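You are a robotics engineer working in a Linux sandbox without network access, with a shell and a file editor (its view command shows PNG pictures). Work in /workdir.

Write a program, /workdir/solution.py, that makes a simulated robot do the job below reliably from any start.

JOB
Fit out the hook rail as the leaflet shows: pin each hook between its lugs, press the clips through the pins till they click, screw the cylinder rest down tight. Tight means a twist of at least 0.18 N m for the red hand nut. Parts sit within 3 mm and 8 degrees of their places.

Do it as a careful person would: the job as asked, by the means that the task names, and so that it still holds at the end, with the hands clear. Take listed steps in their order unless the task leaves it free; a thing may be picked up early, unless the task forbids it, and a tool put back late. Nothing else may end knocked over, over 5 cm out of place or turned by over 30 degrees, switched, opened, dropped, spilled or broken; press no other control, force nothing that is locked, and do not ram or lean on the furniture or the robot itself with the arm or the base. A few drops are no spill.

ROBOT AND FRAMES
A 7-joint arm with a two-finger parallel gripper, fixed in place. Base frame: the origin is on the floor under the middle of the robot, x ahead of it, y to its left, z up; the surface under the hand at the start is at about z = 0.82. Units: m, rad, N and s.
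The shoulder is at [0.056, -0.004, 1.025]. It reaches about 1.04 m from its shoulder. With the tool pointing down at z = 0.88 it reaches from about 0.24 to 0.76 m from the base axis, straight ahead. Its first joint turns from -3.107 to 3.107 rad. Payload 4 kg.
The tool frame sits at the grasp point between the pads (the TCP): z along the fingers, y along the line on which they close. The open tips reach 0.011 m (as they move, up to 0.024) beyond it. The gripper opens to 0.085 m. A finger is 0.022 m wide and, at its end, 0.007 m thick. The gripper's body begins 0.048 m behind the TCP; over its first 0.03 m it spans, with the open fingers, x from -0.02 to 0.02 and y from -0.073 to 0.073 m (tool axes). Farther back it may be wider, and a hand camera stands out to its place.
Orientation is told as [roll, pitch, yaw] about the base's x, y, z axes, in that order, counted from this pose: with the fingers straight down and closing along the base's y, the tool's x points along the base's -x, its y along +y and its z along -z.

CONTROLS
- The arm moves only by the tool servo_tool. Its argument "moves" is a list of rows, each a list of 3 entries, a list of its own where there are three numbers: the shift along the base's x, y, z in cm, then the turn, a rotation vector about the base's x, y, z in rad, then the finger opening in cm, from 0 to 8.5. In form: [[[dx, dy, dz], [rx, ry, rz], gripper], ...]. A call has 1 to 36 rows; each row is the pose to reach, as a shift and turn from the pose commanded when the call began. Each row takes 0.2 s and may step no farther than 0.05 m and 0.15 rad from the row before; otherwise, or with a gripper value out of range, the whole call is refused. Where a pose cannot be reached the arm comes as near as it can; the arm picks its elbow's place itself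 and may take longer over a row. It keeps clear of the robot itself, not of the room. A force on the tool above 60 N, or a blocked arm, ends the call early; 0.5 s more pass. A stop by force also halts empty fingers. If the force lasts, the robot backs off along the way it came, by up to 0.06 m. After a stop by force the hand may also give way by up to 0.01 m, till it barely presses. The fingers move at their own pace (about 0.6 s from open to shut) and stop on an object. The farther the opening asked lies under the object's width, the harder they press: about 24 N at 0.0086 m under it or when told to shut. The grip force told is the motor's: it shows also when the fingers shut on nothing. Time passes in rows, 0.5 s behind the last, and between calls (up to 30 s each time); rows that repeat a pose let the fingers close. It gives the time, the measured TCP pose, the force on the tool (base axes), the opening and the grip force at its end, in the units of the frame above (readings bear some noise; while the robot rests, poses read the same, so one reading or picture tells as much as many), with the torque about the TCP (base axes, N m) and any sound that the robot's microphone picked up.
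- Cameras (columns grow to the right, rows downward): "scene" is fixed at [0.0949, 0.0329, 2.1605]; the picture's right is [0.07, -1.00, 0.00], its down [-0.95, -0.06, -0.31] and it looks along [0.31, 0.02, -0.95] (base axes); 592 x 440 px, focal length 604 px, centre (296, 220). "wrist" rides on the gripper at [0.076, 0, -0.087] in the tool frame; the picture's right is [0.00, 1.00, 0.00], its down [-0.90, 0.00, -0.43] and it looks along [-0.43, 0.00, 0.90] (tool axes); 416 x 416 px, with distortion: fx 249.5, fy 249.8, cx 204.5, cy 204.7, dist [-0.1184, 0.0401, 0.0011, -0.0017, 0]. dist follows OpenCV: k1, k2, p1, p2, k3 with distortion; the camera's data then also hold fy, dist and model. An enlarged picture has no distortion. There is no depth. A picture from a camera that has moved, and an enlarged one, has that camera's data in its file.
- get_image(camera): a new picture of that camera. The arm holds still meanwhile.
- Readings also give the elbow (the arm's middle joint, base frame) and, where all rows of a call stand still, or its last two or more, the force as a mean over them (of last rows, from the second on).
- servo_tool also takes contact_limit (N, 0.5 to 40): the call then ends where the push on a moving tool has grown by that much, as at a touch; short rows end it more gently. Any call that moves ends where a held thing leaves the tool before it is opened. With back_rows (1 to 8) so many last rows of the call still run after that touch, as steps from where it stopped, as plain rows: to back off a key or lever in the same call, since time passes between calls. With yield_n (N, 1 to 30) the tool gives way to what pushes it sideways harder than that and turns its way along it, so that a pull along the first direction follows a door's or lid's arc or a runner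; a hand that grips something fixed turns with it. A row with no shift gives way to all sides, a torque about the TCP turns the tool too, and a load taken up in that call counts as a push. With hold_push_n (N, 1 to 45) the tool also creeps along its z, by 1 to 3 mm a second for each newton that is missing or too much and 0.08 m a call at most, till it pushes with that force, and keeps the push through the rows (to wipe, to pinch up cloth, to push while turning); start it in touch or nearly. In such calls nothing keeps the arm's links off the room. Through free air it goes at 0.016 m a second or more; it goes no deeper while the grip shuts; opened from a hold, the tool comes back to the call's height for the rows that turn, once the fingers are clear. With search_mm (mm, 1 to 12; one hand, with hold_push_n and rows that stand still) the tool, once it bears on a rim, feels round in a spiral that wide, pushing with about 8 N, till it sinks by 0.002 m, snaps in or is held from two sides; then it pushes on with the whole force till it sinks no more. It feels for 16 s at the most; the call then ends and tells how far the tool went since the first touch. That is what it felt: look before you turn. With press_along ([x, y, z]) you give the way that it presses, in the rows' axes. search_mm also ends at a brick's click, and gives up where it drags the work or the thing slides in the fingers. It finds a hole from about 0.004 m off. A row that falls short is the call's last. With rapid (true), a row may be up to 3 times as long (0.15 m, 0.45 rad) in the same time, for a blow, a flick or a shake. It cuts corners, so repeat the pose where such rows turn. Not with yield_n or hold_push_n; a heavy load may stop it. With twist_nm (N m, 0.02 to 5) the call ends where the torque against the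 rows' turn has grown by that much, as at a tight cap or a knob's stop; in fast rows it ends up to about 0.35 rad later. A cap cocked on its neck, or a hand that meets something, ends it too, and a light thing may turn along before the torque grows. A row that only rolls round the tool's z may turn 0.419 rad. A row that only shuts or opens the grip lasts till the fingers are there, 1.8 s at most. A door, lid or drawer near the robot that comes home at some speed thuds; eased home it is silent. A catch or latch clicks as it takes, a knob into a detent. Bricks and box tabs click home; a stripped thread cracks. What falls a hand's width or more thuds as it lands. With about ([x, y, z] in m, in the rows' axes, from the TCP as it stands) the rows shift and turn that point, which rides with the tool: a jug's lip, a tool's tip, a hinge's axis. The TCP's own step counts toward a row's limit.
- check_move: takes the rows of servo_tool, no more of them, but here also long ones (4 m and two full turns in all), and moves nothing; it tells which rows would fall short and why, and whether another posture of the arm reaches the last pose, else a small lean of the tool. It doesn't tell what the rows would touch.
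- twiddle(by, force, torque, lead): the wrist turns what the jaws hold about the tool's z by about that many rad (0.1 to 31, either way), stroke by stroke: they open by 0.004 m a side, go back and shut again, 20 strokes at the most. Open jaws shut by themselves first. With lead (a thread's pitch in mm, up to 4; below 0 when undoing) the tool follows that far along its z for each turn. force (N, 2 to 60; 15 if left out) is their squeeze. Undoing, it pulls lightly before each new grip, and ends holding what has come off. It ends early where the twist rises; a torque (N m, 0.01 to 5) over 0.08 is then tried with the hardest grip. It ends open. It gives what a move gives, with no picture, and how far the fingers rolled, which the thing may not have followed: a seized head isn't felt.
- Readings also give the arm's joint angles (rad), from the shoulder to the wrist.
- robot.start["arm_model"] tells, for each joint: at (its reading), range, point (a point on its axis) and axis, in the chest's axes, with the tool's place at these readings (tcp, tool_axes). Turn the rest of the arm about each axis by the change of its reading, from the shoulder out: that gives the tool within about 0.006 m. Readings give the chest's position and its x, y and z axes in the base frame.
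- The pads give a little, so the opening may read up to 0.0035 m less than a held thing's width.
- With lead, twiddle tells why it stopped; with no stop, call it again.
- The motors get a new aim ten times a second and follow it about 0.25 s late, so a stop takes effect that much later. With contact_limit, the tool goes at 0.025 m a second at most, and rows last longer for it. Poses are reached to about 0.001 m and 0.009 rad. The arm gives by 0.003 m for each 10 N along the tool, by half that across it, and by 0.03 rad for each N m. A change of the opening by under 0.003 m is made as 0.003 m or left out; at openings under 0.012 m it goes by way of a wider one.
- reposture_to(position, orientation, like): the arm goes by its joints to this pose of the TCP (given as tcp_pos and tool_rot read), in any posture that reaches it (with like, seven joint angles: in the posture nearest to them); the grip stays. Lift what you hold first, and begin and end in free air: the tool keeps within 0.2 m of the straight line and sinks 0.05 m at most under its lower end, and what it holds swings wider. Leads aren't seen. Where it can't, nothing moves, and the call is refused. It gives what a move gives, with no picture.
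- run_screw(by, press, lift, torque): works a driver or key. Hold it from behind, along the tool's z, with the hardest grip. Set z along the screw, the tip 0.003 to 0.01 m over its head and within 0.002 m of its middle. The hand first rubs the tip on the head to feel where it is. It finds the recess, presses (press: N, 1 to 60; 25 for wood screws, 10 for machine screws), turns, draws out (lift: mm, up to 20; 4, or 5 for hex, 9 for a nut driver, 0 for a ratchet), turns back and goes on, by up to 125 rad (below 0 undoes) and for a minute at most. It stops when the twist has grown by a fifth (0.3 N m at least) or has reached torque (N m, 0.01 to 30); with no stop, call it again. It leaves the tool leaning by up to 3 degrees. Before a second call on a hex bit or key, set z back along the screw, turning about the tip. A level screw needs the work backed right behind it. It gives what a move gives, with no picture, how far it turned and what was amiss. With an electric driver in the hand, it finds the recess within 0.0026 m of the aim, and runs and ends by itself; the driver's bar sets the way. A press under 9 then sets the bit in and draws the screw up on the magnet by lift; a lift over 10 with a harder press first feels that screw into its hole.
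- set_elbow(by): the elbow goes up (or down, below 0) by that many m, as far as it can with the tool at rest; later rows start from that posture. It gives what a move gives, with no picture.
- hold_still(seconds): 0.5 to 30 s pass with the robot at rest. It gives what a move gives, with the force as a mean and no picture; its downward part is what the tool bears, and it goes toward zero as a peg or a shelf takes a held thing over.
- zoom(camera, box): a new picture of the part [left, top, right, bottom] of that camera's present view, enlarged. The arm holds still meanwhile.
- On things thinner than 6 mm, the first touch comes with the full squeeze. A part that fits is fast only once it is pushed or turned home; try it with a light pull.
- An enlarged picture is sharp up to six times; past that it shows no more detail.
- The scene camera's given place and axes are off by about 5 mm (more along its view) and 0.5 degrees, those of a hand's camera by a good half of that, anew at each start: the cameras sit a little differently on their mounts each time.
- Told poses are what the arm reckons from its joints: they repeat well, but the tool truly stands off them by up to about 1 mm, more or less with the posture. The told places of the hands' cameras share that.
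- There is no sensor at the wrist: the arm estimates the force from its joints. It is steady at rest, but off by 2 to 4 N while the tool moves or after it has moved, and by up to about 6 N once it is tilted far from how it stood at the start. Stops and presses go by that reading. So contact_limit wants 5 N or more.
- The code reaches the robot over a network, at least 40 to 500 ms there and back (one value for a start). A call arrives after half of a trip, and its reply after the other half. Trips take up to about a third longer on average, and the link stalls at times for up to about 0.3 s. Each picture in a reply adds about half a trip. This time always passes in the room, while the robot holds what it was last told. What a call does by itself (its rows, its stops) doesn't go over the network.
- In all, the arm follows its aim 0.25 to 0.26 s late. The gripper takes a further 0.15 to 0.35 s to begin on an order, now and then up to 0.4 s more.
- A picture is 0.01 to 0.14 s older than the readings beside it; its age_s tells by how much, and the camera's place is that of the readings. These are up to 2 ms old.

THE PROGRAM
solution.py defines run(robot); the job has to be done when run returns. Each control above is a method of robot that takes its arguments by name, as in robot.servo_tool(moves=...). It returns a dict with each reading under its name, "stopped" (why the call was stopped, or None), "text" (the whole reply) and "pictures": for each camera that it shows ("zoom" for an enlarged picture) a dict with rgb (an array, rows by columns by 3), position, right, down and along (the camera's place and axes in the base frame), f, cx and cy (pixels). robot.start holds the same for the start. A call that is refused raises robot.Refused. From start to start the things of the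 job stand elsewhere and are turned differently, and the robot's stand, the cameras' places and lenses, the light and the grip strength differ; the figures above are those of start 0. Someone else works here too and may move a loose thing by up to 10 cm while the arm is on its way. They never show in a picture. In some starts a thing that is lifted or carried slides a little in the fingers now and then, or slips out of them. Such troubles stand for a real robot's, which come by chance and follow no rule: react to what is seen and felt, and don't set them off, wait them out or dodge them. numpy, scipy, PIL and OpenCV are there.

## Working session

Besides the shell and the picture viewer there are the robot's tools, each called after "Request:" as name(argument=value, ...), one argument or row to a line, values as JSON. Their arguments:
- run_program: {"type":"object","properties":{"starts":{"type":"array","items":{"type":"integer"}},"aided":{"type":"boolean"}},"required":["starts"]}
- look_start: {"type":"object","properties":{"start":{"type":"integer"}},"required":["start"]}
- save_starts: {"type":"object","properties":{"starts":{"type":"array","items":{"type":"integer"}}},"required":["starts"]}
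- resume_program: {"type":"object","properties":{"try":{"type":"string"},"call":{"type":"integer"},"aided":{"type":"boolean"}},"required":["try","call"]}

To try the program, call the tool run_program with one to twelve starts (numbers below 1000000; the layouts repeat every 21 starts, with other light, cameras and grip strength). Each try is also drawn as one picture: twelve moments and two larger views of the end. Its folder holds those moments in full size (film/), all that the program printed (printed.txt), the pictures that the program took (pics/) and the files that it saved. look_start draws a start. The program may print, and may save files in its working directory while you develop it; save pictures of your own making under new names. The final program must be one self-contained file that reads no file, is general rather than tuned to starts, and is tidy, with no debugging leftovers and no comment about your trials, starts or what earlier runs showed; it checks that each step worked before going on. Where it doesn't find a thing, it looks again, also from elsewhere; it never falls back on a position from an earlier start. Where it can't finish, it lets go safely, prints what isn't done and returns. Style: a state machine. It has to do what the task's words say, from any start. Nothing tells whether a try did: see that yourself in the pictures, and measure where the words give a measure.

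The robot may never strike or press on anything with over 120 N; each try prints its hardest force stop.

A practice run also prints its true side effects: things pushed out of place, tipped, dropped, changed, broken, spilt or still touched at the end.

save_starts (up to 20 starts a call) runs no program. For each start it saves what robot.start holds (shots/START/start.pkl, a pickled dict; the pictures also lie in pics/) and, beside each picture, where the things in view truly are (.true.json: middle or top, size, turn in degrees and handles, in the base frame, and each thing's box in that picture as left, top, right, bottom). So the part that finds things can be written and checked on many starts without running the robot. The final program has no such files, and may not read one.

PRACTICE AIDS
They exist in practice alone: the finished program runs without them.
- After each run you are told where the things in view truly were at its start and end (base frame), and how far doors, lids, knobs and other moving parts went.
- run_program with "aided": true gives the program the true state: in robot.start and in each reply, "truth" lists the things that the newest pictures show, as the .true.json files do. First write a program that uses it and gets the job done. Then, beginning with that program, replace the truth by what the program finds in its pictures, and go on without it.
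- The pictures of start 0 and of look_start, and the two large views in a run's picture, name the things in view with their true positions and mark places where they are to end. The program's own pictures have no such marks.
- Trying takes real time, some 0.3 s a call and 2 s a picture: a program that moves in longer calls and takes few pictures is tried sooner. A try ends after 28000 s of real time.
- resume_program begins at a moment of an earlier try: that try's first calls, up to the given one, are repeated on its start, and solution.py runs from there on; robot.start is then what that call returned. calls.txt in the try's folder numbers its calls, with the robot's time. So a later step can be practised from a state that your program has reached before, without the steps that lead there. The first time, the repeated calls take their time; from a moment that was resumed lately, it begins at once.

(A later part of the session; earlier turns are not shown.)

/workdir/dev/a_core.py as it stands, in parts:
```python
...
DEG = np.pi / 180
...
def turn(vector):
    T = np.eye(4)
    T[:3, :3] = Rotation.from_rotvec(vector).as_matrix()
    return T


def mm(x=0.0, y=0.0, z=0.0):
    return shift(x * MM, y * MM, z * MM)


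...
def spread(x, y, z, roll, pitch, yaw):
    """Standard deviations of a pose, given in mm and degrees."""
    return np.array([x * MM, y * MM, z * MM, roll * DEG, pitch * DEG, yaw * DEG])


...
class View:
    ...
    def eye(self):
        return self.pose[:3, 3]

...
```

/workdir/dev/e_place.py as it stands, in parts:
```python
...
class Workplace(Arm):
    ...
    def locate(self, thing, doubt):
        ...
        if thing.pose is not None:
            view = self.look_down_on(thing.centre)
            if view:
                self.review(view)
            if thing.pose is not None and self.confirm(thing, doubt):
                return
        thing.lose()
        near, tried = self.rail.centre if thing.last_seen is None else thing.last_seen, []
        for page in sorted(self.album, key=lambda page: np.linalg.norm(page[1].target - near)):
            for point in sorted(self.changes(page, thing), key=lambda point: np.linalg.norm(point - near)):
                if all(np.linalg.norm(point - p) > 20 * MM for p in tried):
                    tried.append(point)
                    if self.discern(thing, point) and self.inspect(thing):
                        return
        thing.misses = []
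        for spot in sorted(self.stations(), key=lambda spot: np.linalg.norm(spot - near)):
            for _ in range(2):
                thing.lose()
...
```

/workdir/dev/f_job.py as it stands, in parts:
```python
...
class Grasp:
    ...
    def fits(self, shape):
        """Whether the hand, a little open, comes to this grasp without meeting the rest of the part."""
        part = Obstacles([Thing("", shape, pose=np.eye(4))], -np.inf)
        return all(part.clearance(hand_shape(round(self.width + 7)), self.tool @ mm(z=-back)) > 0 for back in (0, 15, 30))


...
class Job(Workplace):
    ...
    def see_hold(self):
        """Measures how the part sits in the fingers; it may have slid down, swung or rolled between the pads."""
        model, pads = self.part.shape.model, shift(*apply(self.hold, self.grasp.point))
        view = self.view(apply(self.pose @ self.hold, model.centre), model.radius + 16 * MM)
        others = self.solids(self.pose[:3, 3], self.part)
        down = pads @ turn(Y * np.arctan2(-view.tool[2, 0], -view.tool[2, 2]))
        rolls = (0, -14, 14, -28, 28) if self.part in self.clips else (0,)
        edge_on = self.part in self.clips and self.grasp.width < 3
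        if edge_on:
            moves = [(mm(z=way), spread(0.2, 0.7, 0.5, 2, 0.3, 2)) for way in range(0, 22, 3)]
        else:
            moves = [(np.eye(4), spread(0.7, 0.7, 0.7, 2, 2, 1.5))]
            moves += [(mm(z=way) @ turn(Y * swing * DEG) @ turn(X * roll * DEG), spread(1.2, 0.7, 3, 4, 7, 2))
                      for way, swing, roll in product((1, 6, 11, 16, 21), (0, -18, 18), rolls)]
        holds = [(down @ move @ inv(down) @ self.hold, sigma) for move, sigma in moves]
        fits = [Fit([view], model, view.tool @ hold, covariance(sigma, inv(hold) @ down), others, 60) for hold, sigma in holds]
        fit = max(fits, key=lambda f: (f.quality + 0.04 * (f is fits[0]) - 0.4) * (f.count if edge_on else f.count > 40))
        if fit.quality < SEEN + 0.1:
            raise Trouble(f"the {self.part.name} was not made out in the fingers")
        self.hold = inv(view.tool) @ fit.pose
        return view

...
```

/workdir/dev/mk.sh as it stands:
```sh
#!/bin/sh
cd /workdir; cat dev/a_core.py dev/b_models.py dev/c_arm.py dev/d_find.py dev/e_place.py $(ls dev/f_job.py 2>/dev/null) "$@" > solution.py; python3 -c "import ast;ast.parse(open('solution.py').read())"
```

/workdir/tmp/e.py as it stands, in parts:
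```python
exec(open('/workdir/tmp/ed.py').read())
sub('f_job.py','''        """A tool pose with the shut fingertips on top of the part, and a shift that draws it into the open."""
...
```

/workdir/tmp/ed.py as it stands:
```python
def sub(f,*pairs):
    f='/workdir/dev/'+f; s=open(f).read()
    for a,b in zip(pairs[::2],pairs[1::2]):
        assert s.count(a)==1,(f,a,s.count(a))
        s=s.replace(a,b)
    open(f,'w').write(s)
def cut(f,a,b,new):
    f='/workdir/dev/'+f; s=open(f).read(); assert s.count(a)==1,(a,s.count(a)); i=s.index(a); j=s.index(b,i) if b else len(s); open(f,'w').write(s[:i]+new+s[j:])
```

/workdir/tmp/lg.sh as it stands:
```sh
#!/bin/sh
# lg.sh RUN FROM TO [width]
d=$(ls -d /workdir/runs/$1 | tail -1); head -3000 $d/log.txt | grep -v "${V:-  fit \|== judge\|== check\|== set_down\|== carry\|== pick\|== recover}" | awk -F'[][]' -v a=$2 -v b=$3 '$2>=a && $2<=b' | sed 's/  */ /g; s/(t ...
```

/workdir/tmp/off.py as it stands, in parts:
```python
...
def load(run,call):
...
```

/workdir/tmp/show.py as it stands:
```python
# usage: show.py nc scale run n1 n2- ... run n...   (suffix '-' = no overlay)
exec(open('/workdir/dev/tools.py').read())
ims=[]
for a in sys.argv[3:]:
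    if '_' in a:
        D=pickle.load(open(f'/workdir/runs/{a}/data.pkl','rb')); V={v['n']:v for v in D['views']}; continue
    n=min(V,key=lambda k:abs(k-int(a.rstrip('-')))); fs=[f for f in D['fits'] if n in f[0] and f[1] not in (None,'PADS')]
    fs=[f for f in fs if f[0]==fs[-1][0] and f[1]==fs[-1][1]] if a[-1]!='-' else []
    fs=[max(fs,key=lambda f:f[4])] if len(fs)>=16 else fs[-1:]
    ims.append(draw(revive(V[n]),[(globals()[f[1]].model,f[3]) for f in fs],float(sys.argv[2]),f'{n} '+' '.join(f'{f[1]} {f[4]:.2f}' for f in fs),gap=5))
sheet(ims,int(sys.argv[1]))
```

Request:
run_program(
  starts=[2,3,8,6],
  aided=true,
)

```text
start 2: the program ran to its end; ended at 1527 s after 641 calls; force stops 0; side effects: none; picture: runs/039_start2/film.png
truly, at the start (base frame, m): cylinder hook middle [0.094, 0.512, 0.873], turned -83.0 degrees; clevis pin middle [0.448, 0.259, 0.83], turned 74.0 degrees; hose hook middle [0.088, 0.578, 0.865], turned -83.0 degrees; clevis pin middle [0.49, 0.155, 0.845], turned 25.0 degrees; cylinder rest middle [0.32, 0.387, 0.828], turned -80.0 degrees; hitch clip middle [0.501, 0.1, 0.852], turned -65.0 degrees; hitch clip middle [0.552, 0.124, 0.852], turned -65.0 degrees; red hand nut middle [0.388, 0.497, 0.83], turned 161.0 degrees; pin block middle [0.494, 0.157, 0.832], turned -65.0 degrees; leaflet middle [0.498, 0.613, 0.953], turned -52.0 degrees
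truly, at the end (base frame, m): cylinder hook middle [0.302, 0.498, 0.931], turned -45.0 degrees; clevis pin middle [0.311, 0.503, 0.901], turned -44.0 degrees; hose hook middle [0.45, 0.352, 0.923], turned -45.0 degrees; clevis pin middle [0.453, 0.359, 0.901], turned 136.0 degrees; cylinder rest middle [0.37, 0.419, 0.894], turned -45.0 degrees; hitch clip middle [0.435, 0.363, 0.91], turned 131.0 degrees; hitch clip middle [0.328, 0.5, 0.91], turned -45.0 degrees; red hand nut middle [0.382, 0.431, 0.9], turned -8.0 degrees; leaflet middle [0.498, 0.613, 0.953], turned -52.0 degrees; pin block middle [0.495, 0.158, 0.832], turned -64.0 degrees; hook block middle [0.099, 0.546, 0.829], turned -83.0 degrees
Trouble: the arm stopped (stopped in row 8: the held thing left the tool).
Trouble: the right clip is no longer where it was.
Trouble: the arm stopped (stopped in row 6: the held thing left the tool).
The hook rail is fitted out.

start 3: the program ran to its end; ended at 1153 s after 474 calls; force stops 0; side effects: none; picture: runs/039_start3/film.png
truly, at the start (base frame, m): cylinder hook middle [0.511, 0.427, 0.873], turned -53.0 degrees; clevis pin middle [0.67, -0.085, 0.845], turned -30.0 degrees; hose hook middle [0.473, 0.48, 0.865], turned -53.0 degrees; clevis pin middle [0.642, -0.132, 0.845], turned -30.0 degrees; cylinder rest middle [0.475, 0.164, 0.828], turned 45.0 degrees; hitch clip middle [0.602, -0.173, 0.852], turned -120.0 degrees; hitch clip middle [0.651, -0.201, 0.852], turned -120.0 degrees; red hand nut middle [0.683, 0.179, 0.83], turned -61.0 degrees; pin block middle [0.645, -0.134, 0.832], turned -120.0 degrees
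truly, at the end (base frame, m): cylinder hook middle [0.616, 0.289, 0.931], turned -91.0 degrees; clevis pin middle [0.625, 0.286, 0.901], turned -88.0 degrees; hose hook middle [0.617, 0.081, 0.923], turned -90.0 degrees; clevis pin middle [0.625, 0.084, 0.901], turned 89.0 degrees; cylinder rest middle [0.609, 0.185, 0.894], turned -90.0 degrees; hitch clip middle [0.615, 0.098, 0.91], turned 90.0 degrees; hitch clip middle [0.636, 0.272, 0.91], turned -90.0 degrees; red hand nut middle [0.625, 0.185, 0.9], turned 53.0 degrees; leaflet middle [0.857, 0.228, 0.953], turned -92.0 degrees; hook block middle [0.498, 0.458, 0.829], turned -53.0 degrees; pin block middle [0.645, -0.134, 0.832], turned -120.0 degrees
Trouble: the arm stopped (stopped in row 5: the held thing left the tool).
The hook rail is fitted out.

start 8: the program ran to its end; ended at 1098 s after 451 calls; force stops 0; side effects: none; picture: runs/039_start8/film.png
truly, at the start (base frame, m): cylinder hook middle [0.652, 0.019, 0.873], turned -134.0 degrees; clevis pin middle [0.471, -0.434, 0.827], turned -96.0 degrees; hose hook middle [0.699, 0.066, 0.865], turned -134.0 degrees; clevis pin middle [0.35, -0.432, 0.845], turned -82.0 degrees; cylinder rest middle [0.585, -0.116, 0.828], turned -145.0 degrees; red hand nut middle [0.502, -0.174, 0.83], turned 78.0 degrees; hook block middle [0.681, 0.037, 0.829], turned -134.0 degrees
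truly, at the end (base frame, m): cylinder hook middle [0.711, -0.16, 0.931], turned -135.0 degrees; clevis pin middle [0.715, -0.169, 0.901], turned -134.0 degrees; hose hook middle [0.565, -0.308, 0.923], turned -135.0 degrees; clevis pin middle [0.572, -0.312, 0.901], turned 44.0 degrees; cylinder rest middle [0.632, -0.228, 0.894], turned -135.0 degrees; hitch clip middle [0.575, -0.295, 0.91], turned 45.0 degrees; hitch clip middle [0.712, -0.186, 0.911], turned -135.0 degrees; red hand nut middle [0.644, -0.24, 0.9], turned 128.0 degrees; leaflet middle [0.851, -0.315, 0.953], turned -128.0 degrees; hook block middle [0.681, 0.037, 0.829], turned -134.0 degrees
Trouble: the cylinder rest is no longer where it was.
The hook rail is fitted out.

start 6: the program ran to its end; ended at 1118 s after 416 calls; force stops 0; side effects: none; picture: runs/039_start6/film.png
truly, at the start (base frame, m): cylinder hook middle [0.217, 0.542, 0.873], turned -14.0 degrees; clevis pin middle [0.413, 0.224, 0.834], turned -63.0 degrees; hose hook middle [0.153, 0.559, 0.865], turned -14.0 degrees; clevis pin middle [0.502, 0.199, 0.845], turned 67.0 degrees; cylinder rest middle [0.318, 0.399, 0.828], turned 2.0 degrees; hitch clip middle [0.547, 0.165, 0.852], turned -23.0 degrees; hitch clip middle [0.569, 0.217, 0.852], turned -23.0 degrees; red hand nut middle [0.478, 0.477, 0.83], turned 134.0 degrees; hook block middle [0.187, 0.558, 0.829], turned -14.0 degrees
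truly, at the end (base frame, m): cylinder hook middle [0.373, 0.498, 0.931], turned -45.0 degrees; clevis pin middle [0.381, 0.503, 0.901], turned -44.0 degrees; hose hook middle [0.521, 0.352, 0.923], turned -44.0 degrees; clevis pin middle [0.524, 0.359, 0.901], turned 134.0 degrees; cylinder rest middle [0.441, 0.42, 0.894], turned -45.0 degrees; hitch clip middle [0.507, 0.363, 0.911], turned 135.0 degrees; hitch clip middle [0.399, 0.5, 0.91], turned -45.0 degrees; red hand nut middle [0.453, 0.431, 0.9], turned -114.0 degrees; leaflet middle [0.566, 0.614, 0.953], turned -42.0 degrees; pin block middle [0.503, 0.203, 0.832], turned -23.0 degrees; hook block middle [0.187, 0.559, 0.829], turned -14.0 degrees
The hook rail is fitted out.
```

```bash
cd /workdir; cp -r dev tmp/dev_bak4; grep -a "TROUBLE\|== find\|grasp\|goal cost\|discern\|changes\|seat miss" runs/039_start2/log.txt | sed 's/  */ /g; s/np.float64//g' | cut -c1-170; echo; grep -a "TROUBLE\|== find\|discern\|changes" runs/039_start3/log.txt | sed 's/  */ /g' | cut -c1-170
```

```text
[46] == find cylinder hook t 99
[52] seat miss [101.76 513.3 840.48 0.07 0.01 -82.8 ] fitted False
[52] grasp [[0, -8, 68], 12, 0.0, -90, ('lean', 0), ('depth', 27)] gap 24 slant 0 0.1 s
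[84] seat miss [ 0.65 0.04 -0.28 0.14 -0.02 0.45] fitted True
[84] == find left pin t 173
[86] changes 86 vs 24 []
[91] changes 91 vs 42 []
[93] changes 93 vs 40 []
[95] changes 95 vs 44 []
[97] changes 97 vs 46 []
[99] changes 99 vs 28 []
[101] changes 101 vs 26 [(16, [165, 302]), (8, [215, 310])]
[113] discern left pin [104, 106, 113] [132. 512. 837.] q [0.14, 0.14, 0.14, 0.13] None 4.7 s
[126] discern left pin [117, 119, 126] [ 91. 526. 847.] q [0.25, 0.22, 0.21, 0.21] None 4.5 s
[131] changes 131 vs 33 []
[136] changes 136 vs 38 []
[158] seat miss [443.58 243.04 829.47 -26.22 7.24 74.18] fitted False
[158] grasp [[-4.9, 0.0, 0.0], 22.0, 1.5, 0, 10, -6, 8, 3] gap 34 slant 16 1.0 s
[187] seat miss [-0.21 -0.1 0.24 -3.25 0.36 0.17] fitted True
[187] == find left clip t 418
[193] seat miss [541.58 119.66 827.92 -2.3 -0.57 -65.47] fitted False
[193] grasp [[0.0, 9.4, 37.8], 21.3, 0.0, 180, 0, -10, 8, 15] gap 33 slant 10 0.1 s
[230] seat miss [-0.7 0.18 0.34 -1.68 -0.27 -0.36] fitted True
[230] == find hose hook t 505
[236] seat miss [ 94.02 578.94 840.83 -0.15 -0.04 -82.96] fitted False
[236] grasp [[0, -5, 37], 12, 0.0, -90, ('lean', 0), ('depth', 21)] gap 24 slant 0 0.0 s
[264] seat miss [ 0.36 -0.54 -0.31 -0.17 0.07 -0.49] fitted True
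[264] == find right pin t 569
[273] seat miss [474.93 148.62 842.48 1.13 0.2 25.4 ] fitted False
[273] grasp [[-4.9, 0.0, 0.0], 22.0, 1.0, 0, 0, -3, 10, 4.5] gap 29 slant 3 0.5 s
[305] seat miss [-0.54 0. 0.16 -3.73 0.26 0.12] fitted True
[305] == find right clip t 654
[311] seat miss [491.36 95.7 827.87 -2.31 -0.55 -65.37] fitted False
[311] grasp [[0.0, 9.4, 37.8], 21.3, 0.1, 180, 0, -7, 8, 15] gap 33 slant 7 0.0 s
[326] !! TROUBLE the arm stopped (stopped in row 8: the held thing left the tool)
[327] == find right clip t 701
[330] changes 330 vs 28 [(141, [182, 343]), (30, [214, 302]), (20, [219, 369])]
[340] discern right clip [333, 337, 340] [433. 163. 836.] q [0.74, 0.74, 0.74, 0.73] [422.84 138.14 827.15 -59.34 -0.53 -19.35] 5.5 s
[351] seat miss [422.58 138.3 827.25 -59.25 0.41 -18.86] fitted False
[351] grasp [[0.0, 9.4, 37.8], 2.4, 5.0, 90, 0, 300, 0, 9] gap 14 slant 1 1.3 s
[359] goal cost 30
[363] goal cost 30
[365] goal cost 30
[367] goal cost 30
[382] seat miss [194.36 328.83 828.05 -73. -0.13 9.23] fitted False
[382] grasp [[0.0, 9.4, 37.8], 2.4, 5.0, 90, 0, 285, 0, 9] gap 9 slant 2 2.6 s
[391] goal cost 30
[395] goal cost 30
[407] seat miss [207.83 335.26 824.49 -74.11 0.47 39.5 ] fitted False
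[407] grasp [[0, 0, 34], 2.4, 8.2, 90, 0, 345, 8.5, 2.5] gap 14 slant 59 1.8 s
[412] !! TROUBLE the right clip is no longer where it was
[412] == find right clip t 886
[431] seat miss [206.15 333.34 828.56 -73.64 0.01 39.2 ] fitted False
[431] grasp [[0, 0, 34], 2.4, 8.2, 90, 0, 345, 8.5, 2.5] gap 14 slant 59 1.7 s
[442] goal cost 5.0
[447] goal cost 5.0
[449] goal cost 5.0
[459] seat miss [ 0.62 -2.28 -0.67 -7.19 -1.29 12.56] fitted False
[459] grasp [[0.0, 9.4, 37.8], 21.3, 1.2, 180, 0, -15, 8, 13] gap 28 slant 16 0.1 s
[481] seat miss [-0.38 -0.57 -0.26 -0.69 -0.13 -7.83] fitted False
[481] grasp [[0.0, 9.4, 37.8], 21.3, 0.1, 180, 0, -7, 8, 15] gap 28 slant 7 0.0 s
[502] seat miss [-0. -1.08 -0.15 -3.68 -0.8 -2.99] fitted True
[502] == find cylinder rest t 1067
[508] seat miss [334.92 389.8 819.48 -0.19 0.01 -79.59] fitted False
[508] grasp [[0.0, -33.9, 12.0], 3.2, 0.5, 180, ('lean', -15), ('depth', 3.5)] gap 15 slant 15 0.0 s
[522] goal cost 10
[526] goal cost 10
[539] seat miss [245.45 370.24 819.93 0.08 0.11 -0.51] fitted False
[539] grasp [[0.0, -33.9, 12.0], 3.2, 0.0, 0, ('lean', 0), ('depth', 6.5)] gap 15 slant 0 0.0 s
[550] !! TROUBLE the arm stopped (stopped in row 6: the held thing left the tool)
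[551] == find cylinder rest t 1160
[556] changes 556 vs 24 [(659, [152, 301]), (71, [83, 396]), (49, [266, 273])]
[566] discern cylinder rest [559, 563, 566] [250. 347. 830.] q [0.88, 0.88, 0.88, 0.88] [246.02 370.18 819.8 -0.01 0. -0.63] 5.9 s
[570] seat miss [245.63 370.3 819.98 0.22 0.11 -0.63] fitted False
[570] grasp [[0.0, -33.9, 12.0], 3.2, 0.0, 0, ('lean', 0), ('depth', 6.5)] gap 15 slant 0 0.0 s
[591] seat miss [ 0.39 -0.55 0.08 -0.21 -0.03 0.21] fitted True
[591] == find hand nut t 1251
[599] seat miss [386.84 497.39 819.38 0.21 0.75 160.93] fitted False
[599] grasp [[0.0, 0.0, 13.5], 26.5, 3.7, 240, 0, 0, -7, 4] gap 34 slant 1 1.0 s
[639] seat miss [-0.07 -0.12 -0.02 0.04 0.52 39.08] fitted True

[62] == find cylinder hook t 119
[93] == find left pin t 180
[111] !! TROUBLE the arm stopped (stopped in row 5: the held thing left the tool)
[112] == find left pin t 224
[116] changes 116 vs 40 [(111, [149, 126]), (75, [165, 78]), (7, [199, 116])]
[127] discern left pin [118, 120, 127] [675. -92. 837.] q [0.62, 0.62, 0.62, 0.56] [671.25 -86.02 840.59 165.03 -14.05 148.89] 5.8 s
[224] == find left clip t 473
[273] == find hose hook t 572
[313] == find right pin t 650
[356] == find right clip t 737
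[397] == find cylinder rest t 824
[430] == find hand nut t 893
```

View /workdir/runs/039_start2/film.png

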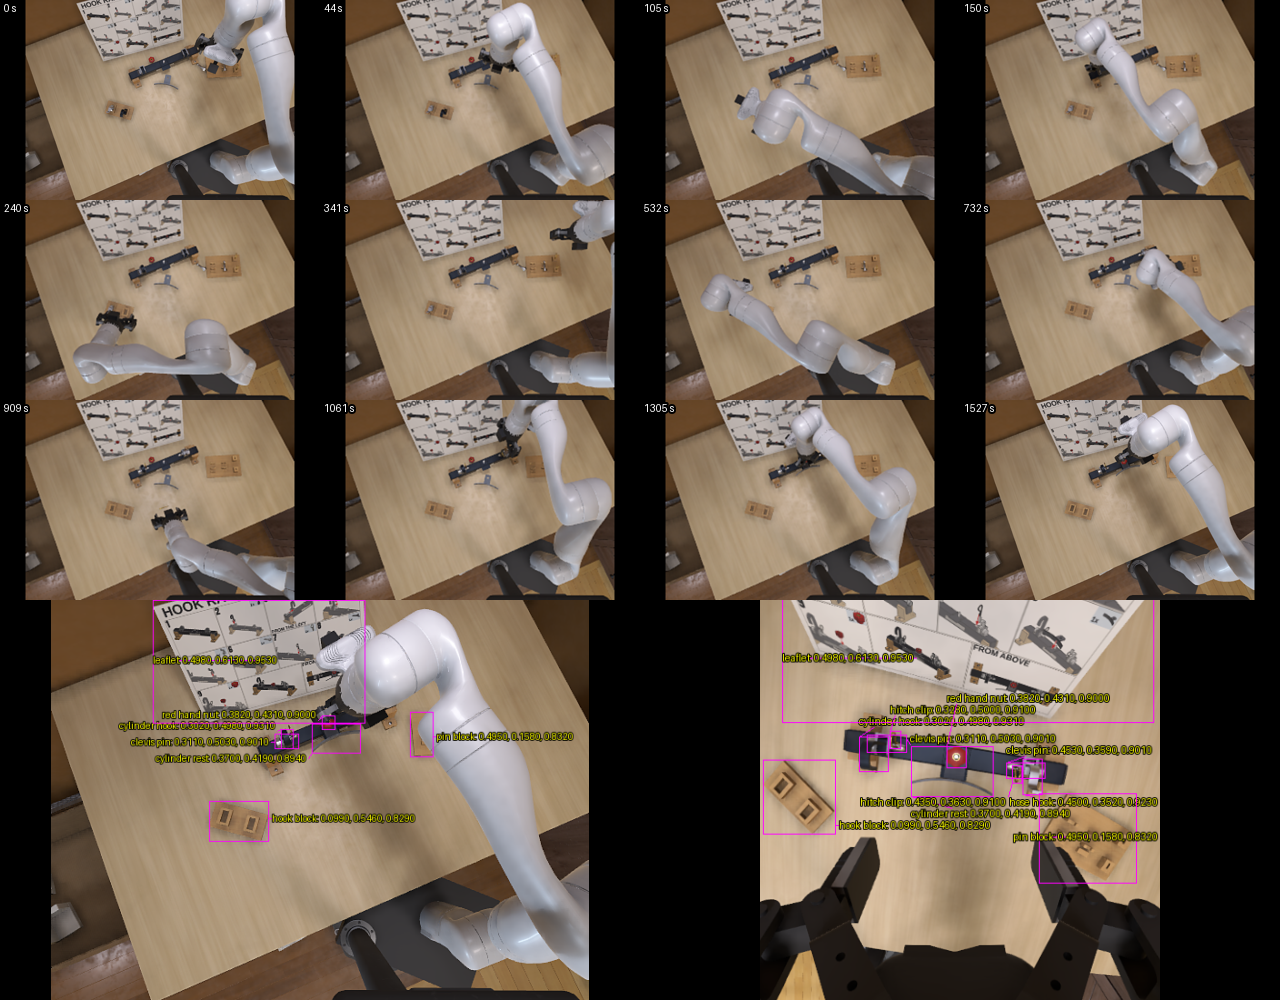

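```bash
cd /workdir; V="== judge\|== check\|== recover" tmp/lg.sh 039_start2 351 503 150; python3 tmp/show.py 4 0.8 039_start2 359 363 365 367 378 382 391 395 402 407 412 442
```

```text
[351] fit PIN_BLOCK [351] 0.78 444 d [-0.44 0.98 0. -0.03 0.01 0.47]
[351] seat miss [422.58 138.3 827.25 -59.25 0.41 -18.86] fitted False
[351] == pick right clip t 756
[351] grasp [[0.0, 9.4, 37.8], 2.4, 5.0, 90, 0, 300, 0, 9] gap 14 slant 1 1.3 s
[355] fit CLIP [355] 0.69 159 d [ 0.17 0.28 0.18 -0.04 -0. 0.05]
[358] == carry right clip t 774
[359] hold change [ 0.08 0.36 0.38 0.23 -0.02 0.65] w 2.4 grip 25.1 q 0.87
[359] goal cost 30
[363] hold change [ 0.1 0.07 8.93 -0.2 -0.01 -0.15] w 2.4 grip 25.2 q 0.85
[363] goal cost 30
[365] hold change [ 0.21 -0.02 11.94 0.43 -0.01 0.05] w 2.4 grip 25.0 q 0.79
[365] goal cost 30
[367] hold change [ 0.06 0.03 3. 0.15 0. -0.15] w 2.4 grip 24.8 q 0.77
[367] goal cost 30
[367] == set_down right clip t 783
[372] part vs goal [-0.1 2.55 -1.54 0.11 0.25 -0.14]
[379] fit CLIP [379] 0.79 352 d [ 0.3 -1.29 1.3 -12.33 -0.2 -0.84]
[382] fit CLIP [379, 382] 0.74 528 d [-0.59 -0.57 0.25 -1.53 1.47 -0.15]
[382] seat miss [194.36 328.83 828.05 -73. -0.13 9.23] fitted False
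[382] == pick right clip t 816
[382] grasp [[0.0, 9.4, 37.8], 2.4, 5.0, 90, 0, 285, 0, 9] gap 9 slant 2 2.6 s
[386] fit CLIP [386] 0.7 159 d [-0.08 0.27 -0.16 -0.05 0.41 0.13]
[390] == carry right clip t 838
[391] hold change [-0.02 -0.26 0.03 -0.21 0. 0.85] w 2.4 grip 24.9 q 0.68
[391] goal cost 30
[395] hold change [ 0.01 0.07 0.13 -0.03 -0.02 -0.37] w 2.4 grip 24.8 q 0.77
[395] goal cost 30
[395] == set_down right clip t 844
[398] {'cl': 5} stop: row 10: touch {} F [-0.7 -2.3 2.9] w 2.4
[398] part vs goal [ 0.12 1.96 -0.2 0.03 -0.06 -0.29]
[405] fit CLIP [405] 0.73 341 d [ 2.58 4.17 -1.23 -0.56 -0.32 1.02]
[407] fit CLIP [405, 407] 0.64 517 d [-0.4 -0.74 0.17 -0.58 0.29 -0.08]
[407] seat miss [207.83 335.26 824.49 -74.11 0.47 39.5 ] fitted False
[407] == pick right clip t 871
[407] grasp [[0, 0, 34], 2.4, 8.2, 90, 0, 345, 8.5, 2.5] gap 14 slant 59 1.8 s
[412] fit CLIP [412] 0.45 178 d [ 0.27 0.01 0.01 0. -0.04 0.06]
[412] !! TROUBLE the right clip is no longer where it was
[412] == find right clip t 886
[422] fit CLIP [422] 0.8 358 d [-1.37 -2.78 0.41 0.86 -0.25 0. ]
[424] fit CLIP [422, 424] 0.73 545 d [-1.46 -1.23 0.32 -0.39 0.44 -0.58]
[426] fit HOOK_BLOCK [426] 0.84 305 d [-0.12 -0.02 0.27 0. -0.01 -0.01]
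[431] fit PIN_BLOCK [431] 0.78 443 d [ 0.03 -0. -0.06 -0.04 0.01 -0.02]
[431] seat miss [206.15 333.34 828.56 -73.64 0.01 39.2 ] fitted False
[431] == pick right clip t 925
[431] grasp [[0, 0, 34], 2.4, 8.2, 90, 0, 345, 8.5, 2.5] gap 14 slant 59 1.7 s
[435] {} F [-0.46 -4.47 -2.39] w 14.3
[437] fit CLIP [437] 0.56 179 d [ 0.26 0.2 -0.29 0.43 -0.19 -0.1 ]
[438] {} F [ 0.51 -4.45 -3.27] w 14.3
[439] {'cl': 8} F [-0.26 -4.34 -2.98] w 14.3
[440] {} F [-0.24 -4.21 -2.81] w 2.4
[441] {'cl': 15} F [ 0.47 -3.99 -3.93] w 2.4
[441] == carry right clip t 949
[442] hold change [-0.13 -0.02 0.07 -0.34 -0.05 -0.45] w 2.4 grip 24.4 q 0.92
[442] goal cost 5.0
[443] {} F [ 1.49 -3.65 -3.23] w 2.4
[447] hold change [ 3.08 0.1 11.42 -1.03 -0.05 1.2 ] w 2.4 grip 24.5 q 0.76
[447] goal cost 5.0
[449] hold change [-0.02 -0.01 -0.01 0.63 -0.01 -0.4 ] w 2.4 grip 24.4 q 0.62
[449] goal cost 5.0
[449] fit RAIL [449] 0.69 379 d [ 0.28 0.14 -0.05 0. -0.02 0.01]
[449] == set_down right clip t 960
[452] part vs goal [ 0.13 -0.22 -3.7 -0.11 0.03 -0.15]
[457] fit CLIP [457] 0.45 219 d [ 0.53 -1.67 0.69 -6.51 -0.35 -1.83]
[459] fit CLIP [457, 459] 0.5 516 d [-0.82 -0.75 2.27 -0.71 0.59 -5.4 ]
[459] seat miss [ 0.62 -2.28 -0.67 -7.19 -1.29 12.56] fitted False
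[459] == pick right clip t 981
[459] grasp [[0.0, 9.4, 37.8], 21.3, 1.2, 180, 0, -15, 8, 13] gap 28 slant 16 0.1 s
[464] fit CLIP [464] 0.58 296 d [-0.69 -0.6 0.59 -1.12 -0.12 -0.07]
[467] == push_on right clip t 998
[469] {'cl': 5} stop: row 6: touch {} F [-0.89 -2.28 4.12] w 21.3
[469] part vs goal [ 0.38 -0.67 -0.08 0.16 -0.37 -0.17]
[469] == press right clip t 1002
[470] {} F [-0.75 -2.15 7.36] w 21.3
[471] {} F [-0.47 -2.79 11.86] w 21.3
[472] {} stop: None {'heard': 'snap'} F [-0.35 -2.66 12.18] w 21.3
[479] fit CLIP [479] 0.72 233 d [ 1.29 2.05 -1. -0.24 -0.49 -6.88]
[481] fit CLIP [479, 481] 0.66 499 d [-1.85 -1.43 2.99 -0.5 0.58 -0.82]
[481] seat miss [-0.38 -0.57 -0.26 -0.69 -0.13 -7.83] fitted False
[481] == pick right clip t 1025
[481] grasp [[0.0, 9.4, 37.8], 21.3, 0.1, 180, 0, -7, 8, 15] gap 28 slant 7 0.0 s
[484] fit CLIP [484] 0.74 273 d [-0.7 0. -0.02 -0.17 0.77 0.18]
[487] == push_on right clip t 1038
[489] {'cl': 5} stop: row 5: touch {'heard': 'pop'} F [-0.5 -2. 1.5] w 21.3
[489] part vs goal [-0.13 -0.02 0.55 -0.16 0.3 -0.13]
[489] == press right clip t 1042
[490] {} F [-2.68 -4.12 11.14] w 21.3
[491] {} stop: None {'heard': 'snap'} F [-3.02 -4.04 13.97] w 21.3
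[492] {} F [-1.54 -2.57 4.89] w 21.3
[499] fit CLIP [499] 0.74 170 d [-0.11 0.45 -0.12 -2.86 -1.43 -2.97]
[502] fit CLIP [499, 502] 0.67 403 d [-0.25 -0.33 0.28 -0.53 0.26 0.15]
[502] seat miss [-0. -1.08 -0.15 -3.68 -0.8 -2.99] fitted True
[502] == find cylinder rest t 1067
```

View /workdir/tmp/a.png

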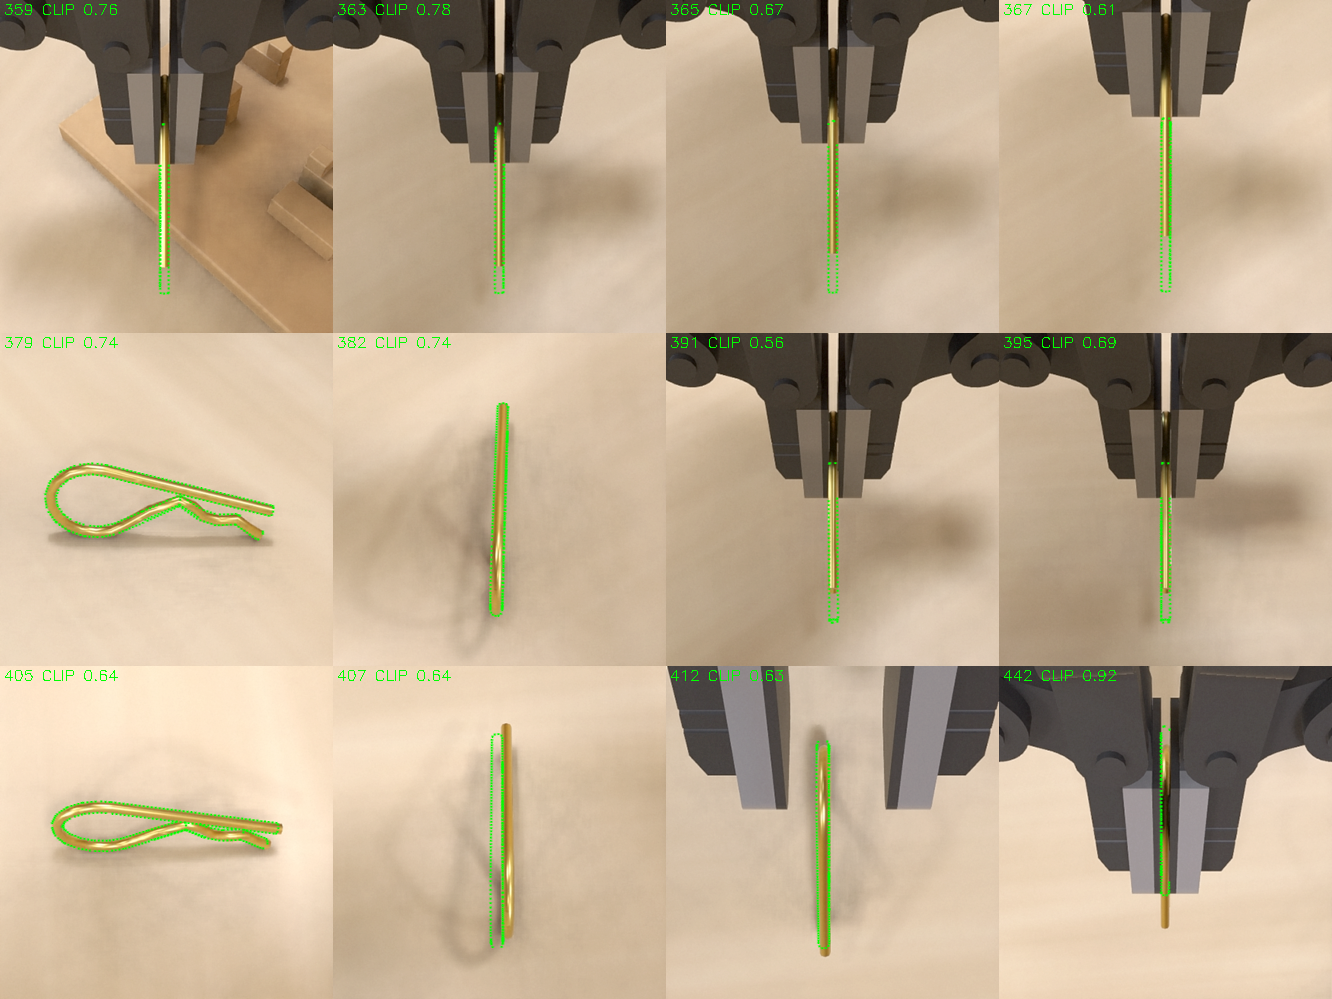

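```bash
cd /workdir; sed -n 95,339p dev/a_core.py; python3 - <<'E'
exec(open('/workdir/dev/tools.py').read())
D=pickle.load(open('runs/039_start2/data.pkl','rb'))
for n in (359,363,365,367,391,395,442,447,449):
    print(n,[round(f[4],2) for f in D['fits'] if f[0]==[n] and f[1]=='CLIP'])
E
```

```text
def lift(outline, axis, level):
    """Points of an outline in the plane across an axis (0: y, z; 1: z, x; 2: x, y)."""
    points = np.c_[np.full(len(outline), float(level)), np.asarray(outline, float)]
    return np.roll(points, axis, axis=1)


def prism(outline, axis, low, high, holes=()):
    faces = []
    for k, loop in enumerate([outline, *holes]):
        loop = np.asarray(loop, float)
        if (cv2.contourArea(loop.astype(np.float32), True) > 0) == (k > 0):
            loop = loop[::-1]
        a, b = lift(loop, axis, low), lift(loop, axis, high)
        faces += skin([a, b], False) + [face(a[::-1], -np.eye(3)[axis]), face(b, np.eye(3)[axis])]
    return faces


def rectangle(x0, x1, y0, y1):
    return [(x0, y0), (x1, y0), (x1, y1), (x0, y1)]


def box(x0, x1, y0, y1, z0, z1):
    return prism(rectangle(x0, x1, y0, y1), 2, z0, z1)


def lathe(profile, axis, centre=(0, 0), n=24):
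    return skin([lift(arc(*centre, r, n=n), axis, level) for level, r in profile])


def wire(path, radius, n=10):
    """A round wire along a path in the y, z plane."""
    points = lift(path, 0, 0)
    along = unit(np.diff(points, axis=0))
    along = unit(np.vstack([along[:1], along[:-1] + along[1:], along[-1:]]))
    ring = np.array(arc(0, 0, radius, n=n))
    return skin([p + ring[:, :1] * X + ring[:, 1:] * np.cross(t, X) for p, t in zip(points, along)])


def moved(faces, x=0.0, y=0.0, z=0.0, mirror=False):
    sign = np.array([-1.0 if mirror else 1.0, 1, 1])
    return [((loop + (x, y, z))[::int(sign[0])] * sign, normal * sign) for loop, normal in faces]


class Model:
    """The edges of a solid, to be matched with pictures, and its triangles, which hide edges."""

    def __init__(self, faces, plain=()):
        edges, triangles = {}, []
        for loop, normal in faces:
            for a, b in zip(loop, np.roll(loop, -1, 0)):
                ka, kb = tuple(np.round(a, 3)), tuple(np.round(b, 3))
                if ka != kb:
                    edges.setdefault((min(ka, kb), max(ka, kb)), [a, b]).append(normal)
        for loop, normal in [*faces, *plain]:
            triangles += [(loop[0], a, b, normal) for a, b in zip(loop[1:], loop[2:])]
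        edges = np.array([e[:4] for e in edges.values() if len(e) >= 4]).reshape(-1, 4, 3)
        self.a, self.b, self.n1, self.n2 = edges[:, 0] * MM, edges[:, 1] * MM, edges[:, 2], edges[:, 3]
        self.sharp = (self.n1 * self.n2).sum(1) < np.cos(38 * DEG)
        triangles = np.array(triangles)
        self.corners, self.normals = triangles[:, :3] * MM, triangles[:, 3]
        self.points = np.unique(self.corners.reshape(-1, 3), axis=0)
        self.centre = (self.points.min(0) + self.points.max(0)) / 2
        self.radius = np.linalg.norm(self.points - self.centre, axis=1).max()

    def edge_points(self, eye, step):
        """Points along the edges that face the eye, their directions, and which of them are on the outline."""
        f1, f2 = ((eye - self.a) * self.n1).sum(1) > 0, ((eye - self.a) * self.n2).sum(1) > 0
        keep = np.flatnonzero((f1 != f2) | (self.sharp & f1))
        way = self.b[keep] - self.a[keep]
        ends = np.cumsum(np.linalg.norm(way, axis=1))
        s = np.arange(step / 2, ends[-1], step)
        i = np.searchsorted(ends, s)
        along = unit(way[i])
        return self.b[keep][i] - along * (ends[i] - s)[:, None], along, (f1 != f2)[keep][i]

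    def hides(self, eye, points):
        """Which of the points the solid hides from the eye. Fans of triangles count with their sign."""
        c = self.corners[((eye - self.corners[:, 0]) * self.normals).sum(1) > 0] - eye
        rays = (points - eye).astype(np.float32)
        sides = [np.cross(c[:, k], c[:, (k + 1) % 3]) for k in range(3)]
        volume = (sides[0] * c[:, 2]).sum(1)
        sign = np.sign(volume)
        u, v, w = (rays @ (s * sign[:, None]).T.astype(np.float32) for s in sides)
        nearer = 1 - 0.25 * MM / np.linalg.norm(rays, axis=1, keepdims=True)
        hit = (u > 0) & (v > 0) & (w > 0) & (np.abs(volume) < (u + v + w) * nearer)
        return hit @ -sign > 0.5


# ---------------------------------------------------------------- pictures

class View:
    """A picture without distortion and the pose of its camera (axes: right, down, along)."""

    def __init__(self, picture, mount=np.eye(4)):
        self.f, self.centre = picture["f"], np.array([picture["cx"], picture["cy"]]) - PIXEL_ORIGIN
        self.rgb = np.ascontiguousarray(picture["rgb"])
        told = shift(*picture["position"])
        axes = np.array([picture["right"], picture["down"], picture["along"]]).T
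        told[:3, :3] = Rotation.from_matrix(axes).as_matrix()
        self.told, self.pose = told, told @ mount
        self.size = np.array(self.rgb.shape[1::-1])
        self.tone = np.log(cv2.GaussianBlur(self.rgb.astype(np.float32), (0, 0), 0.9) + 25)
        self.occluders, self.explained = [], None

    @property
    def eye(self):
        return self.pose[:3, 3]

    def project(self, points):
        q = (np.asarray(points) - self.eye) @ self.pose[:3, :3]
        return q[..., :2] / np.maximum(q[..., 2:], 1e-3) * self.f + self.centre

    def ray(self, pixels):
        q = (np.asarray(pixels, float) - self.centre) / self.f
        return unit(np.concatenate([q, np.ones_like(q[..., :1])], -1) @ self.pose[:3, :3].T)

    def on_level(self, pixels, z):
        d = self.ray(pixels)
        return self.eye + d * (z - self.eye[2]) / d[..., 2:]

    def inside(self, pixels, margin=3):
        return ((pixels > margin) & (pixels < self.size - 1 - margin)).all(-1)

    def pixel(self, point):
        """The width of a pixel at a point."""
        return max((point - self.eye) @ self.pose[:3, 2], 0.02) / self.f


PIXEL_ORIGIN = 0.5


def sample(image, pixels):
    grid = pixels.reshape(len(pixels), -1, 2).astype(np.float32)
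    values = cv2.remap(image, grid, None, cv2.INTER_LINEAR, borderMode=cv2.BORDER_REPLICATE)
    return values.reshape(pixels.shape[:-1] + image.shape[2:])


def contrast(slope):
    """The size of steps in log colour; a step in hue counts twice."""
    grey = slope.mean(-1, keepdims=True)
    return np.sqrt(grey[..., 0] ** 2 + 4 * ((slope - grey) ** 2).mean(-1))


def strength_of(step):
    return step ** 2 / (step ** 2 + 0.045 ** 2)


class Outline:
    """The visible edge points of a model in a view, and how they move across their edges with its pose."""

    def __init__(self, view, model, T, others=(), gap=4.0):
        self.view = view
        eye = apply(inv(T), view.eye)
        nearest = apply(T, model.centre)
        self.scale = view.pixel(nearest)
        local, along, rim = model.edge_points(eye, gap * self.scale)
        points = apply(T, local)
        pixels = view.project(points)
        tangent = view.project(points + along @ T[:3, :3].T * 0.1 * MM) - pixels
        keep = np.flatnonzero(view.inside(pixels) & (np.linalg.norm(tangent, axis=1) * self.scale > 0.025 * MM))
        for solid, S in [(model, T), *others, *view.occluders]:
            if len(keep):
                keep = keep[~solid.hides(apply(inv(S), view.eye), apply(inv(S), points[keep]))]
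        self.local, self.points, self.pixels, self.rim = local[keep], points[keep], pixels[keep], rim[keep]
        self.tangent = unit(tangent[keep])
        self.normal = self.tangent[:, ::-1] * (1, -1)
        q = (self.points - view.eye) @ view.pose[:3, :3]
        inward = np.c_[self.normal, -(self.normal * q[:, :2]).sum(1) / q[:, 2]] * view.f / q[:, 2:]
        self.gradient = inward @ view.pose[:3, :3].T
        own = self.gradient @ T[:3, :3]
        self.jacobian = np.c_[own, np.cross(self.local, own)]

    def __len__(self):
        return len(self.points)

    def response(self, reach):
        """How much of an edge the picture has at each whole pixel across each point, from -reach to reach."""
        across = np.arange(-reach - 1, reach + 2)[None, :, None] * self.normal[:, None]
        line = sum(sample(self.view.tone, self.pixels[:, None] + across + k * self.tangent[:, None])
                   for k in (-3, -1.5, 0, 1.5, 3)) / 5
        return contrast(line[:, 2:] - line[:, :-2])

    def peaks(self, reach):
        """Strength (0 to 1) and exact place of the edges found across each point."""
        r = self.response(reach + 1)
        left, mid, right = r[:, :-2], r[:, 1:-1], r[:, 2:]
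        top = (mid > left) & (mid >= right)
        place = np.arange(-reach, reach + 1) + np.where(top, (right - left) / (4 * mid - 2 * left - 2 * right + 1e-9), 0)
        if self.view.explained is not None:
            top = top * (1 - 0.75 * sample(self.view.explained, self.pixels[:, None] + place[..., None] * self.normal[:, None]))
        return top * strength_of(mid), place


def covariance(sigma, frame=np.eye(4)):
    """The covariance of a pose whose errors are independent about a frame that rides with it."""
    A = np.kron(np.eye(2), frame[:3, :3])
    A[:3, 3:] = np.cross(frame[:3, 3], frame[:3, :3].T).T
    return (A * sigma ** 2) @ A.T


class Fit:
    """The pose near a guess at which a model's edges best match the pictures.

    quality is the share of its visible edges that the pictures bear out, and count their number.
    """

    def __init__(self, views, model, guess, prior, others=(), starts=100, rounds=3):
        prior = covariance(prior) if prior.ndim == 1 else prior
        self.pose, self.covariance, self.quality, self.count = guess, prior, 0.0, 0
        self.information = np.linalg.inv(prior)
        random = np.random.default_rng(0)
        for k in range(rounds):
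            outlines = [Outline(v, model, self.pose, others) for v in views]
            outlines = [o for o in outlines if len(o) > 3]
            if not outlines:
                self.quality, self.count = 0.0, 0
                return
            root = np.linalg.cholesky(prior) / 3.5 ** k
            steps = random.normal(size=(max(starts >> 2 * k, 1), 6)) @ root.T
            steps[0] = 0
            self.pose = self.pose @ nudge(self.descend(outlines, root, steps, offset(self.pose, guess)))

    def descend(self, outlines, root, steps, mean):
        """Runs many trial steps downhill on the edges found, and returns the best."""
        J = np.vstack([o.jacobian for o in outlines])
        width = np.linalg.norm(J @ root, axis=1)
        reach = int(min(2.5 * np.percentile(width, 90), 110)) + 5
        strength, place = (np.vstack(a) for a in zip(*(o.peaks(reach) for o in outlines)))
        best = np.argsort(-strength, axis=1)[:, :3 + reach // 8]
        strength, place = (np.take_along_axis(a, best, 1).astype(np.float32) for a in (strength, place))
        pairs = (J[:, :, None] * J[:, None]).reshape(-1, 36)
        for share in (0.45, 0.35, 0.25, 0.17, 0.1, 0.05, 0.02, 0, 0):
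            blur = np.maximum(width * share, 1.1).astype(np.float32)
            miss = place - (steps @ J.T).astype(np.float32)[..., None]
            weight = strength * np.exp(-0.5 * (miss / blur[:, None]) ** 2)
            match = weight.max(2)
            miss = (weight ** 2 * miss).sum(2) / ((weight ** 2).sum(2) + 1e-12)
            weight = match / (4 * blur ** 2)
            H = (weight @ pairs).reshape(-1, 6, 6) + self.information
            pull = (weight * miss) @ J + (mean - steps) @ self.information
            steps = steps + np.linalg.solve(H, pull[..., None])[..., 0]
        k = np.argmax(match.sum(1) / 4 - 0.5 * ((steps - mean) @ self.information * (steps - mean)).sum(1))
        self.quality, self.count, self.covariance = float(match[k].mean()), len(J), np.linalg.inv(H[k])
        return steps[k]
359 [0.87, 0.85, 0.82, 0.82, 0.81, 0.79, 0.74, 0.76]
363 [0.84, 0.79, 0.79, 0.85, 0.82, 0.8, 0.76, 0.78]
365 [0.78, 0.79, 0.77, 0.76, 0.78, 0.78, 0.71, 0.67]
367 [0.75, 0.77, 0.76, 0.71, 0.67, 0.64, 0.64, 0.61]
391 [0.68, 0.66, 0.56, 0.58, 0.59, 0.61, 0.59, 0.56]
395 [0.77, 0.74, 0.68, 0.68, 0.65, 0.65, 0.7, 0.69]
442 [0.86, 0.86, 0.88, 0.9, 0.92, 0.92, 0.91, 0.92]
447 [0.76, 0.71, 0.69, 0.66, 0.73, 0.71, 0.71, 0.68]
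449 [0.62, 0.61, 0.57, 0.51, 0.47, 0.4, 0.39, 0.41]
```

```bash
cd /workdir; python3 - <<'E'
exec(open('tmp/ed.py').read())
cut('f_job.py','        rolls = (0, -14, 14, -28, 28) if self.part in self.clips else (0,)','        holds = [(down @ move','''        if self.part in self.clips and self.grasp.width < 3:    # seen edge on, it shows only its sideways errors
            moves = [(np.eye(4), spread(0.2, 0.7, 0.2, 2, 0.3, 2))]
        else:
            rolls = (0, -14, 14, -28, 28) if self.part in self.clips else (0,)
            moves = [(np.eye(4), spread(0.7, 0.7, 0.7, 2, 2, 1.5))]
            moves += [(mm(z=way) @ turn(Y * swing * DEG) @ turn(X * roll * DEG), spread(1.2, 0.7, 3, 4, 7, 2))
                      for way, swing, roll in product((1, 6, 11, 16, 21), (0, -18, 18), rolls)]
''')
sub('f_job.py','''(f.quality + 0.04 * (f is fits[0]) - 0.4) * (f.count if edge_on else f.count > 40))''','''(f.quality + 0.04 * (f is fits[0])) * (f.count > 40))''')
sub('e_place.py','''        for page in sorted(self.album, key=lambda page: np.linalg.norm(page[1].target - near)):
''','''        pages = [] if thing.last_seen is None else self.album
        for page in sorted(pages, key=lambda page: np.linalg.norm(page[1].target - near)):
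''')
E
sed -n 1,95p dev/a_core.py; dev/mk.sh; awk 'length>130' solution.py | wc -l; awk 'length>120' solution.py | wc -l; python3 -m pyflakes solution.py 2>&1 | head; python3 - <<'E'
import ast,re
s=open('/workdir/solution.py').read(); t=ast.parse(s)
names={n.name for n in ast.walk(t) if isinstance(n,(ast.FunctionDef,ast.ClassDef))}|{n.id for n in ast.walk(t) if isinstance(n,ast.Name)}|{n.attr for n in ast.walk(t) if isinstance(n,ast.Attribute) and isinstance(n.ctx,ast.Store)}|{a.arg for n in ast.walk(t) if isinstance(n,ast.arguments) for a in n.args}
print([n for n in names if len(re.findall(r'\b'+n+r'\b',s))==1])
E
```

```text
from functools import lru_cache
from itertools import islice, product

import cv2
import numpy as np
from scipy.optimize import least_squares
from scipy.spatial import cKDTree
from scipy.spatial.transform import Rotation

MM = 1e-3
DEG = np.pi / 180
X, Y, Z = np.eye(3)


# ---------------------------------------------------------------- poses (4 x 4 matrices)

def shift(x=0.0, y=0.0, z=0.0):
    T = np.eye(4)
    T[:3, 3] = x, y, z
    return T


def turn(vector):
    T = np.eye(4)
    T[:3, :3] = Rotation.from_rotvec(vector).as_matrix()
    return T


def mm(x=0.0, y=0.0, z=0.0):
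    return shift(x * MM, y * MM, z * MM)


def placed(x, y, z, yaw):
    return shift(x, y, z) @ turn(Z * yaw)


def inv(T):
    return np.linalg.inv(T)


def apply(T, points):
    return np.asarray(points) @ T[:3, :3].T + T[:3, 3]


def rotvec(T):
    return Rotation.from_matrix(T[:3, :3]).as_rotvec()


def nudge(d):
    """The pose of a small shift d[:3] and turn d[3:]."""
    return shift(*d[:3]) @ turn(d[3:])


def offset(A, B):
    """Shift and turn that lead from pose A to pose B, in the axes of A."""
    D = inv(A) @ B
    return np.r_[D[:3, 3], rotvec(D)]


def heading(T):
    return np.arctan2(T[1, 0], T[0, 0])


def unit(v):
    return v / (np.linalg.norm(v, axis=-1, keepdims=True) + 1e-12)


def spread(x, y, z, roll, pitch, yaw):
    """Standard deviations of a pose, given in mm and degrees."""
    return np.array([x * MM, y * MM, z * MM, roll * DEG, pitch * DEG, yaw * DEG])


# ---------------------------------------------------------------- solids (built in mm, as lists of faces)

def face(loop, normal=None):
    loop = np.asarray(loop, float)
    if normal is None:
        normal = unit(np.cross(loop - loop[0], np.roll(loop, -1, 0) - loop[0]).sum(0))
    return loop, np.asarray(normal, float)


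def arc(cx, cy, r, start=0.0, stop=360.0, n=24):
    t = np.linspace(start, stop, n, endpoint=abs(stop - start) < 360) * DEG
    return [(cx + r * np.cos(a), cy + r * np.sin(a)) for a in t]


def skin(rings, caps=True):
    """Faces between successive closed rings of points; each ring runs counter-clockwise about the way onward."""
    rings = np.asarray(rings, float)
    n = rings.shape[1]
    faces = [face([a[i], a[(i + 1) % n], b[(i + 1) % n], b[i]])
             for a, b in zip(rings, rings[1:]) for i in range(n)]
    return faces + ([face(rings[0][::-1]), face(rings[-1])] if caps else [])


11
59
python3.13: No module named pyflakes
['__len__', 'getattr', 'Exception', 'str']
```

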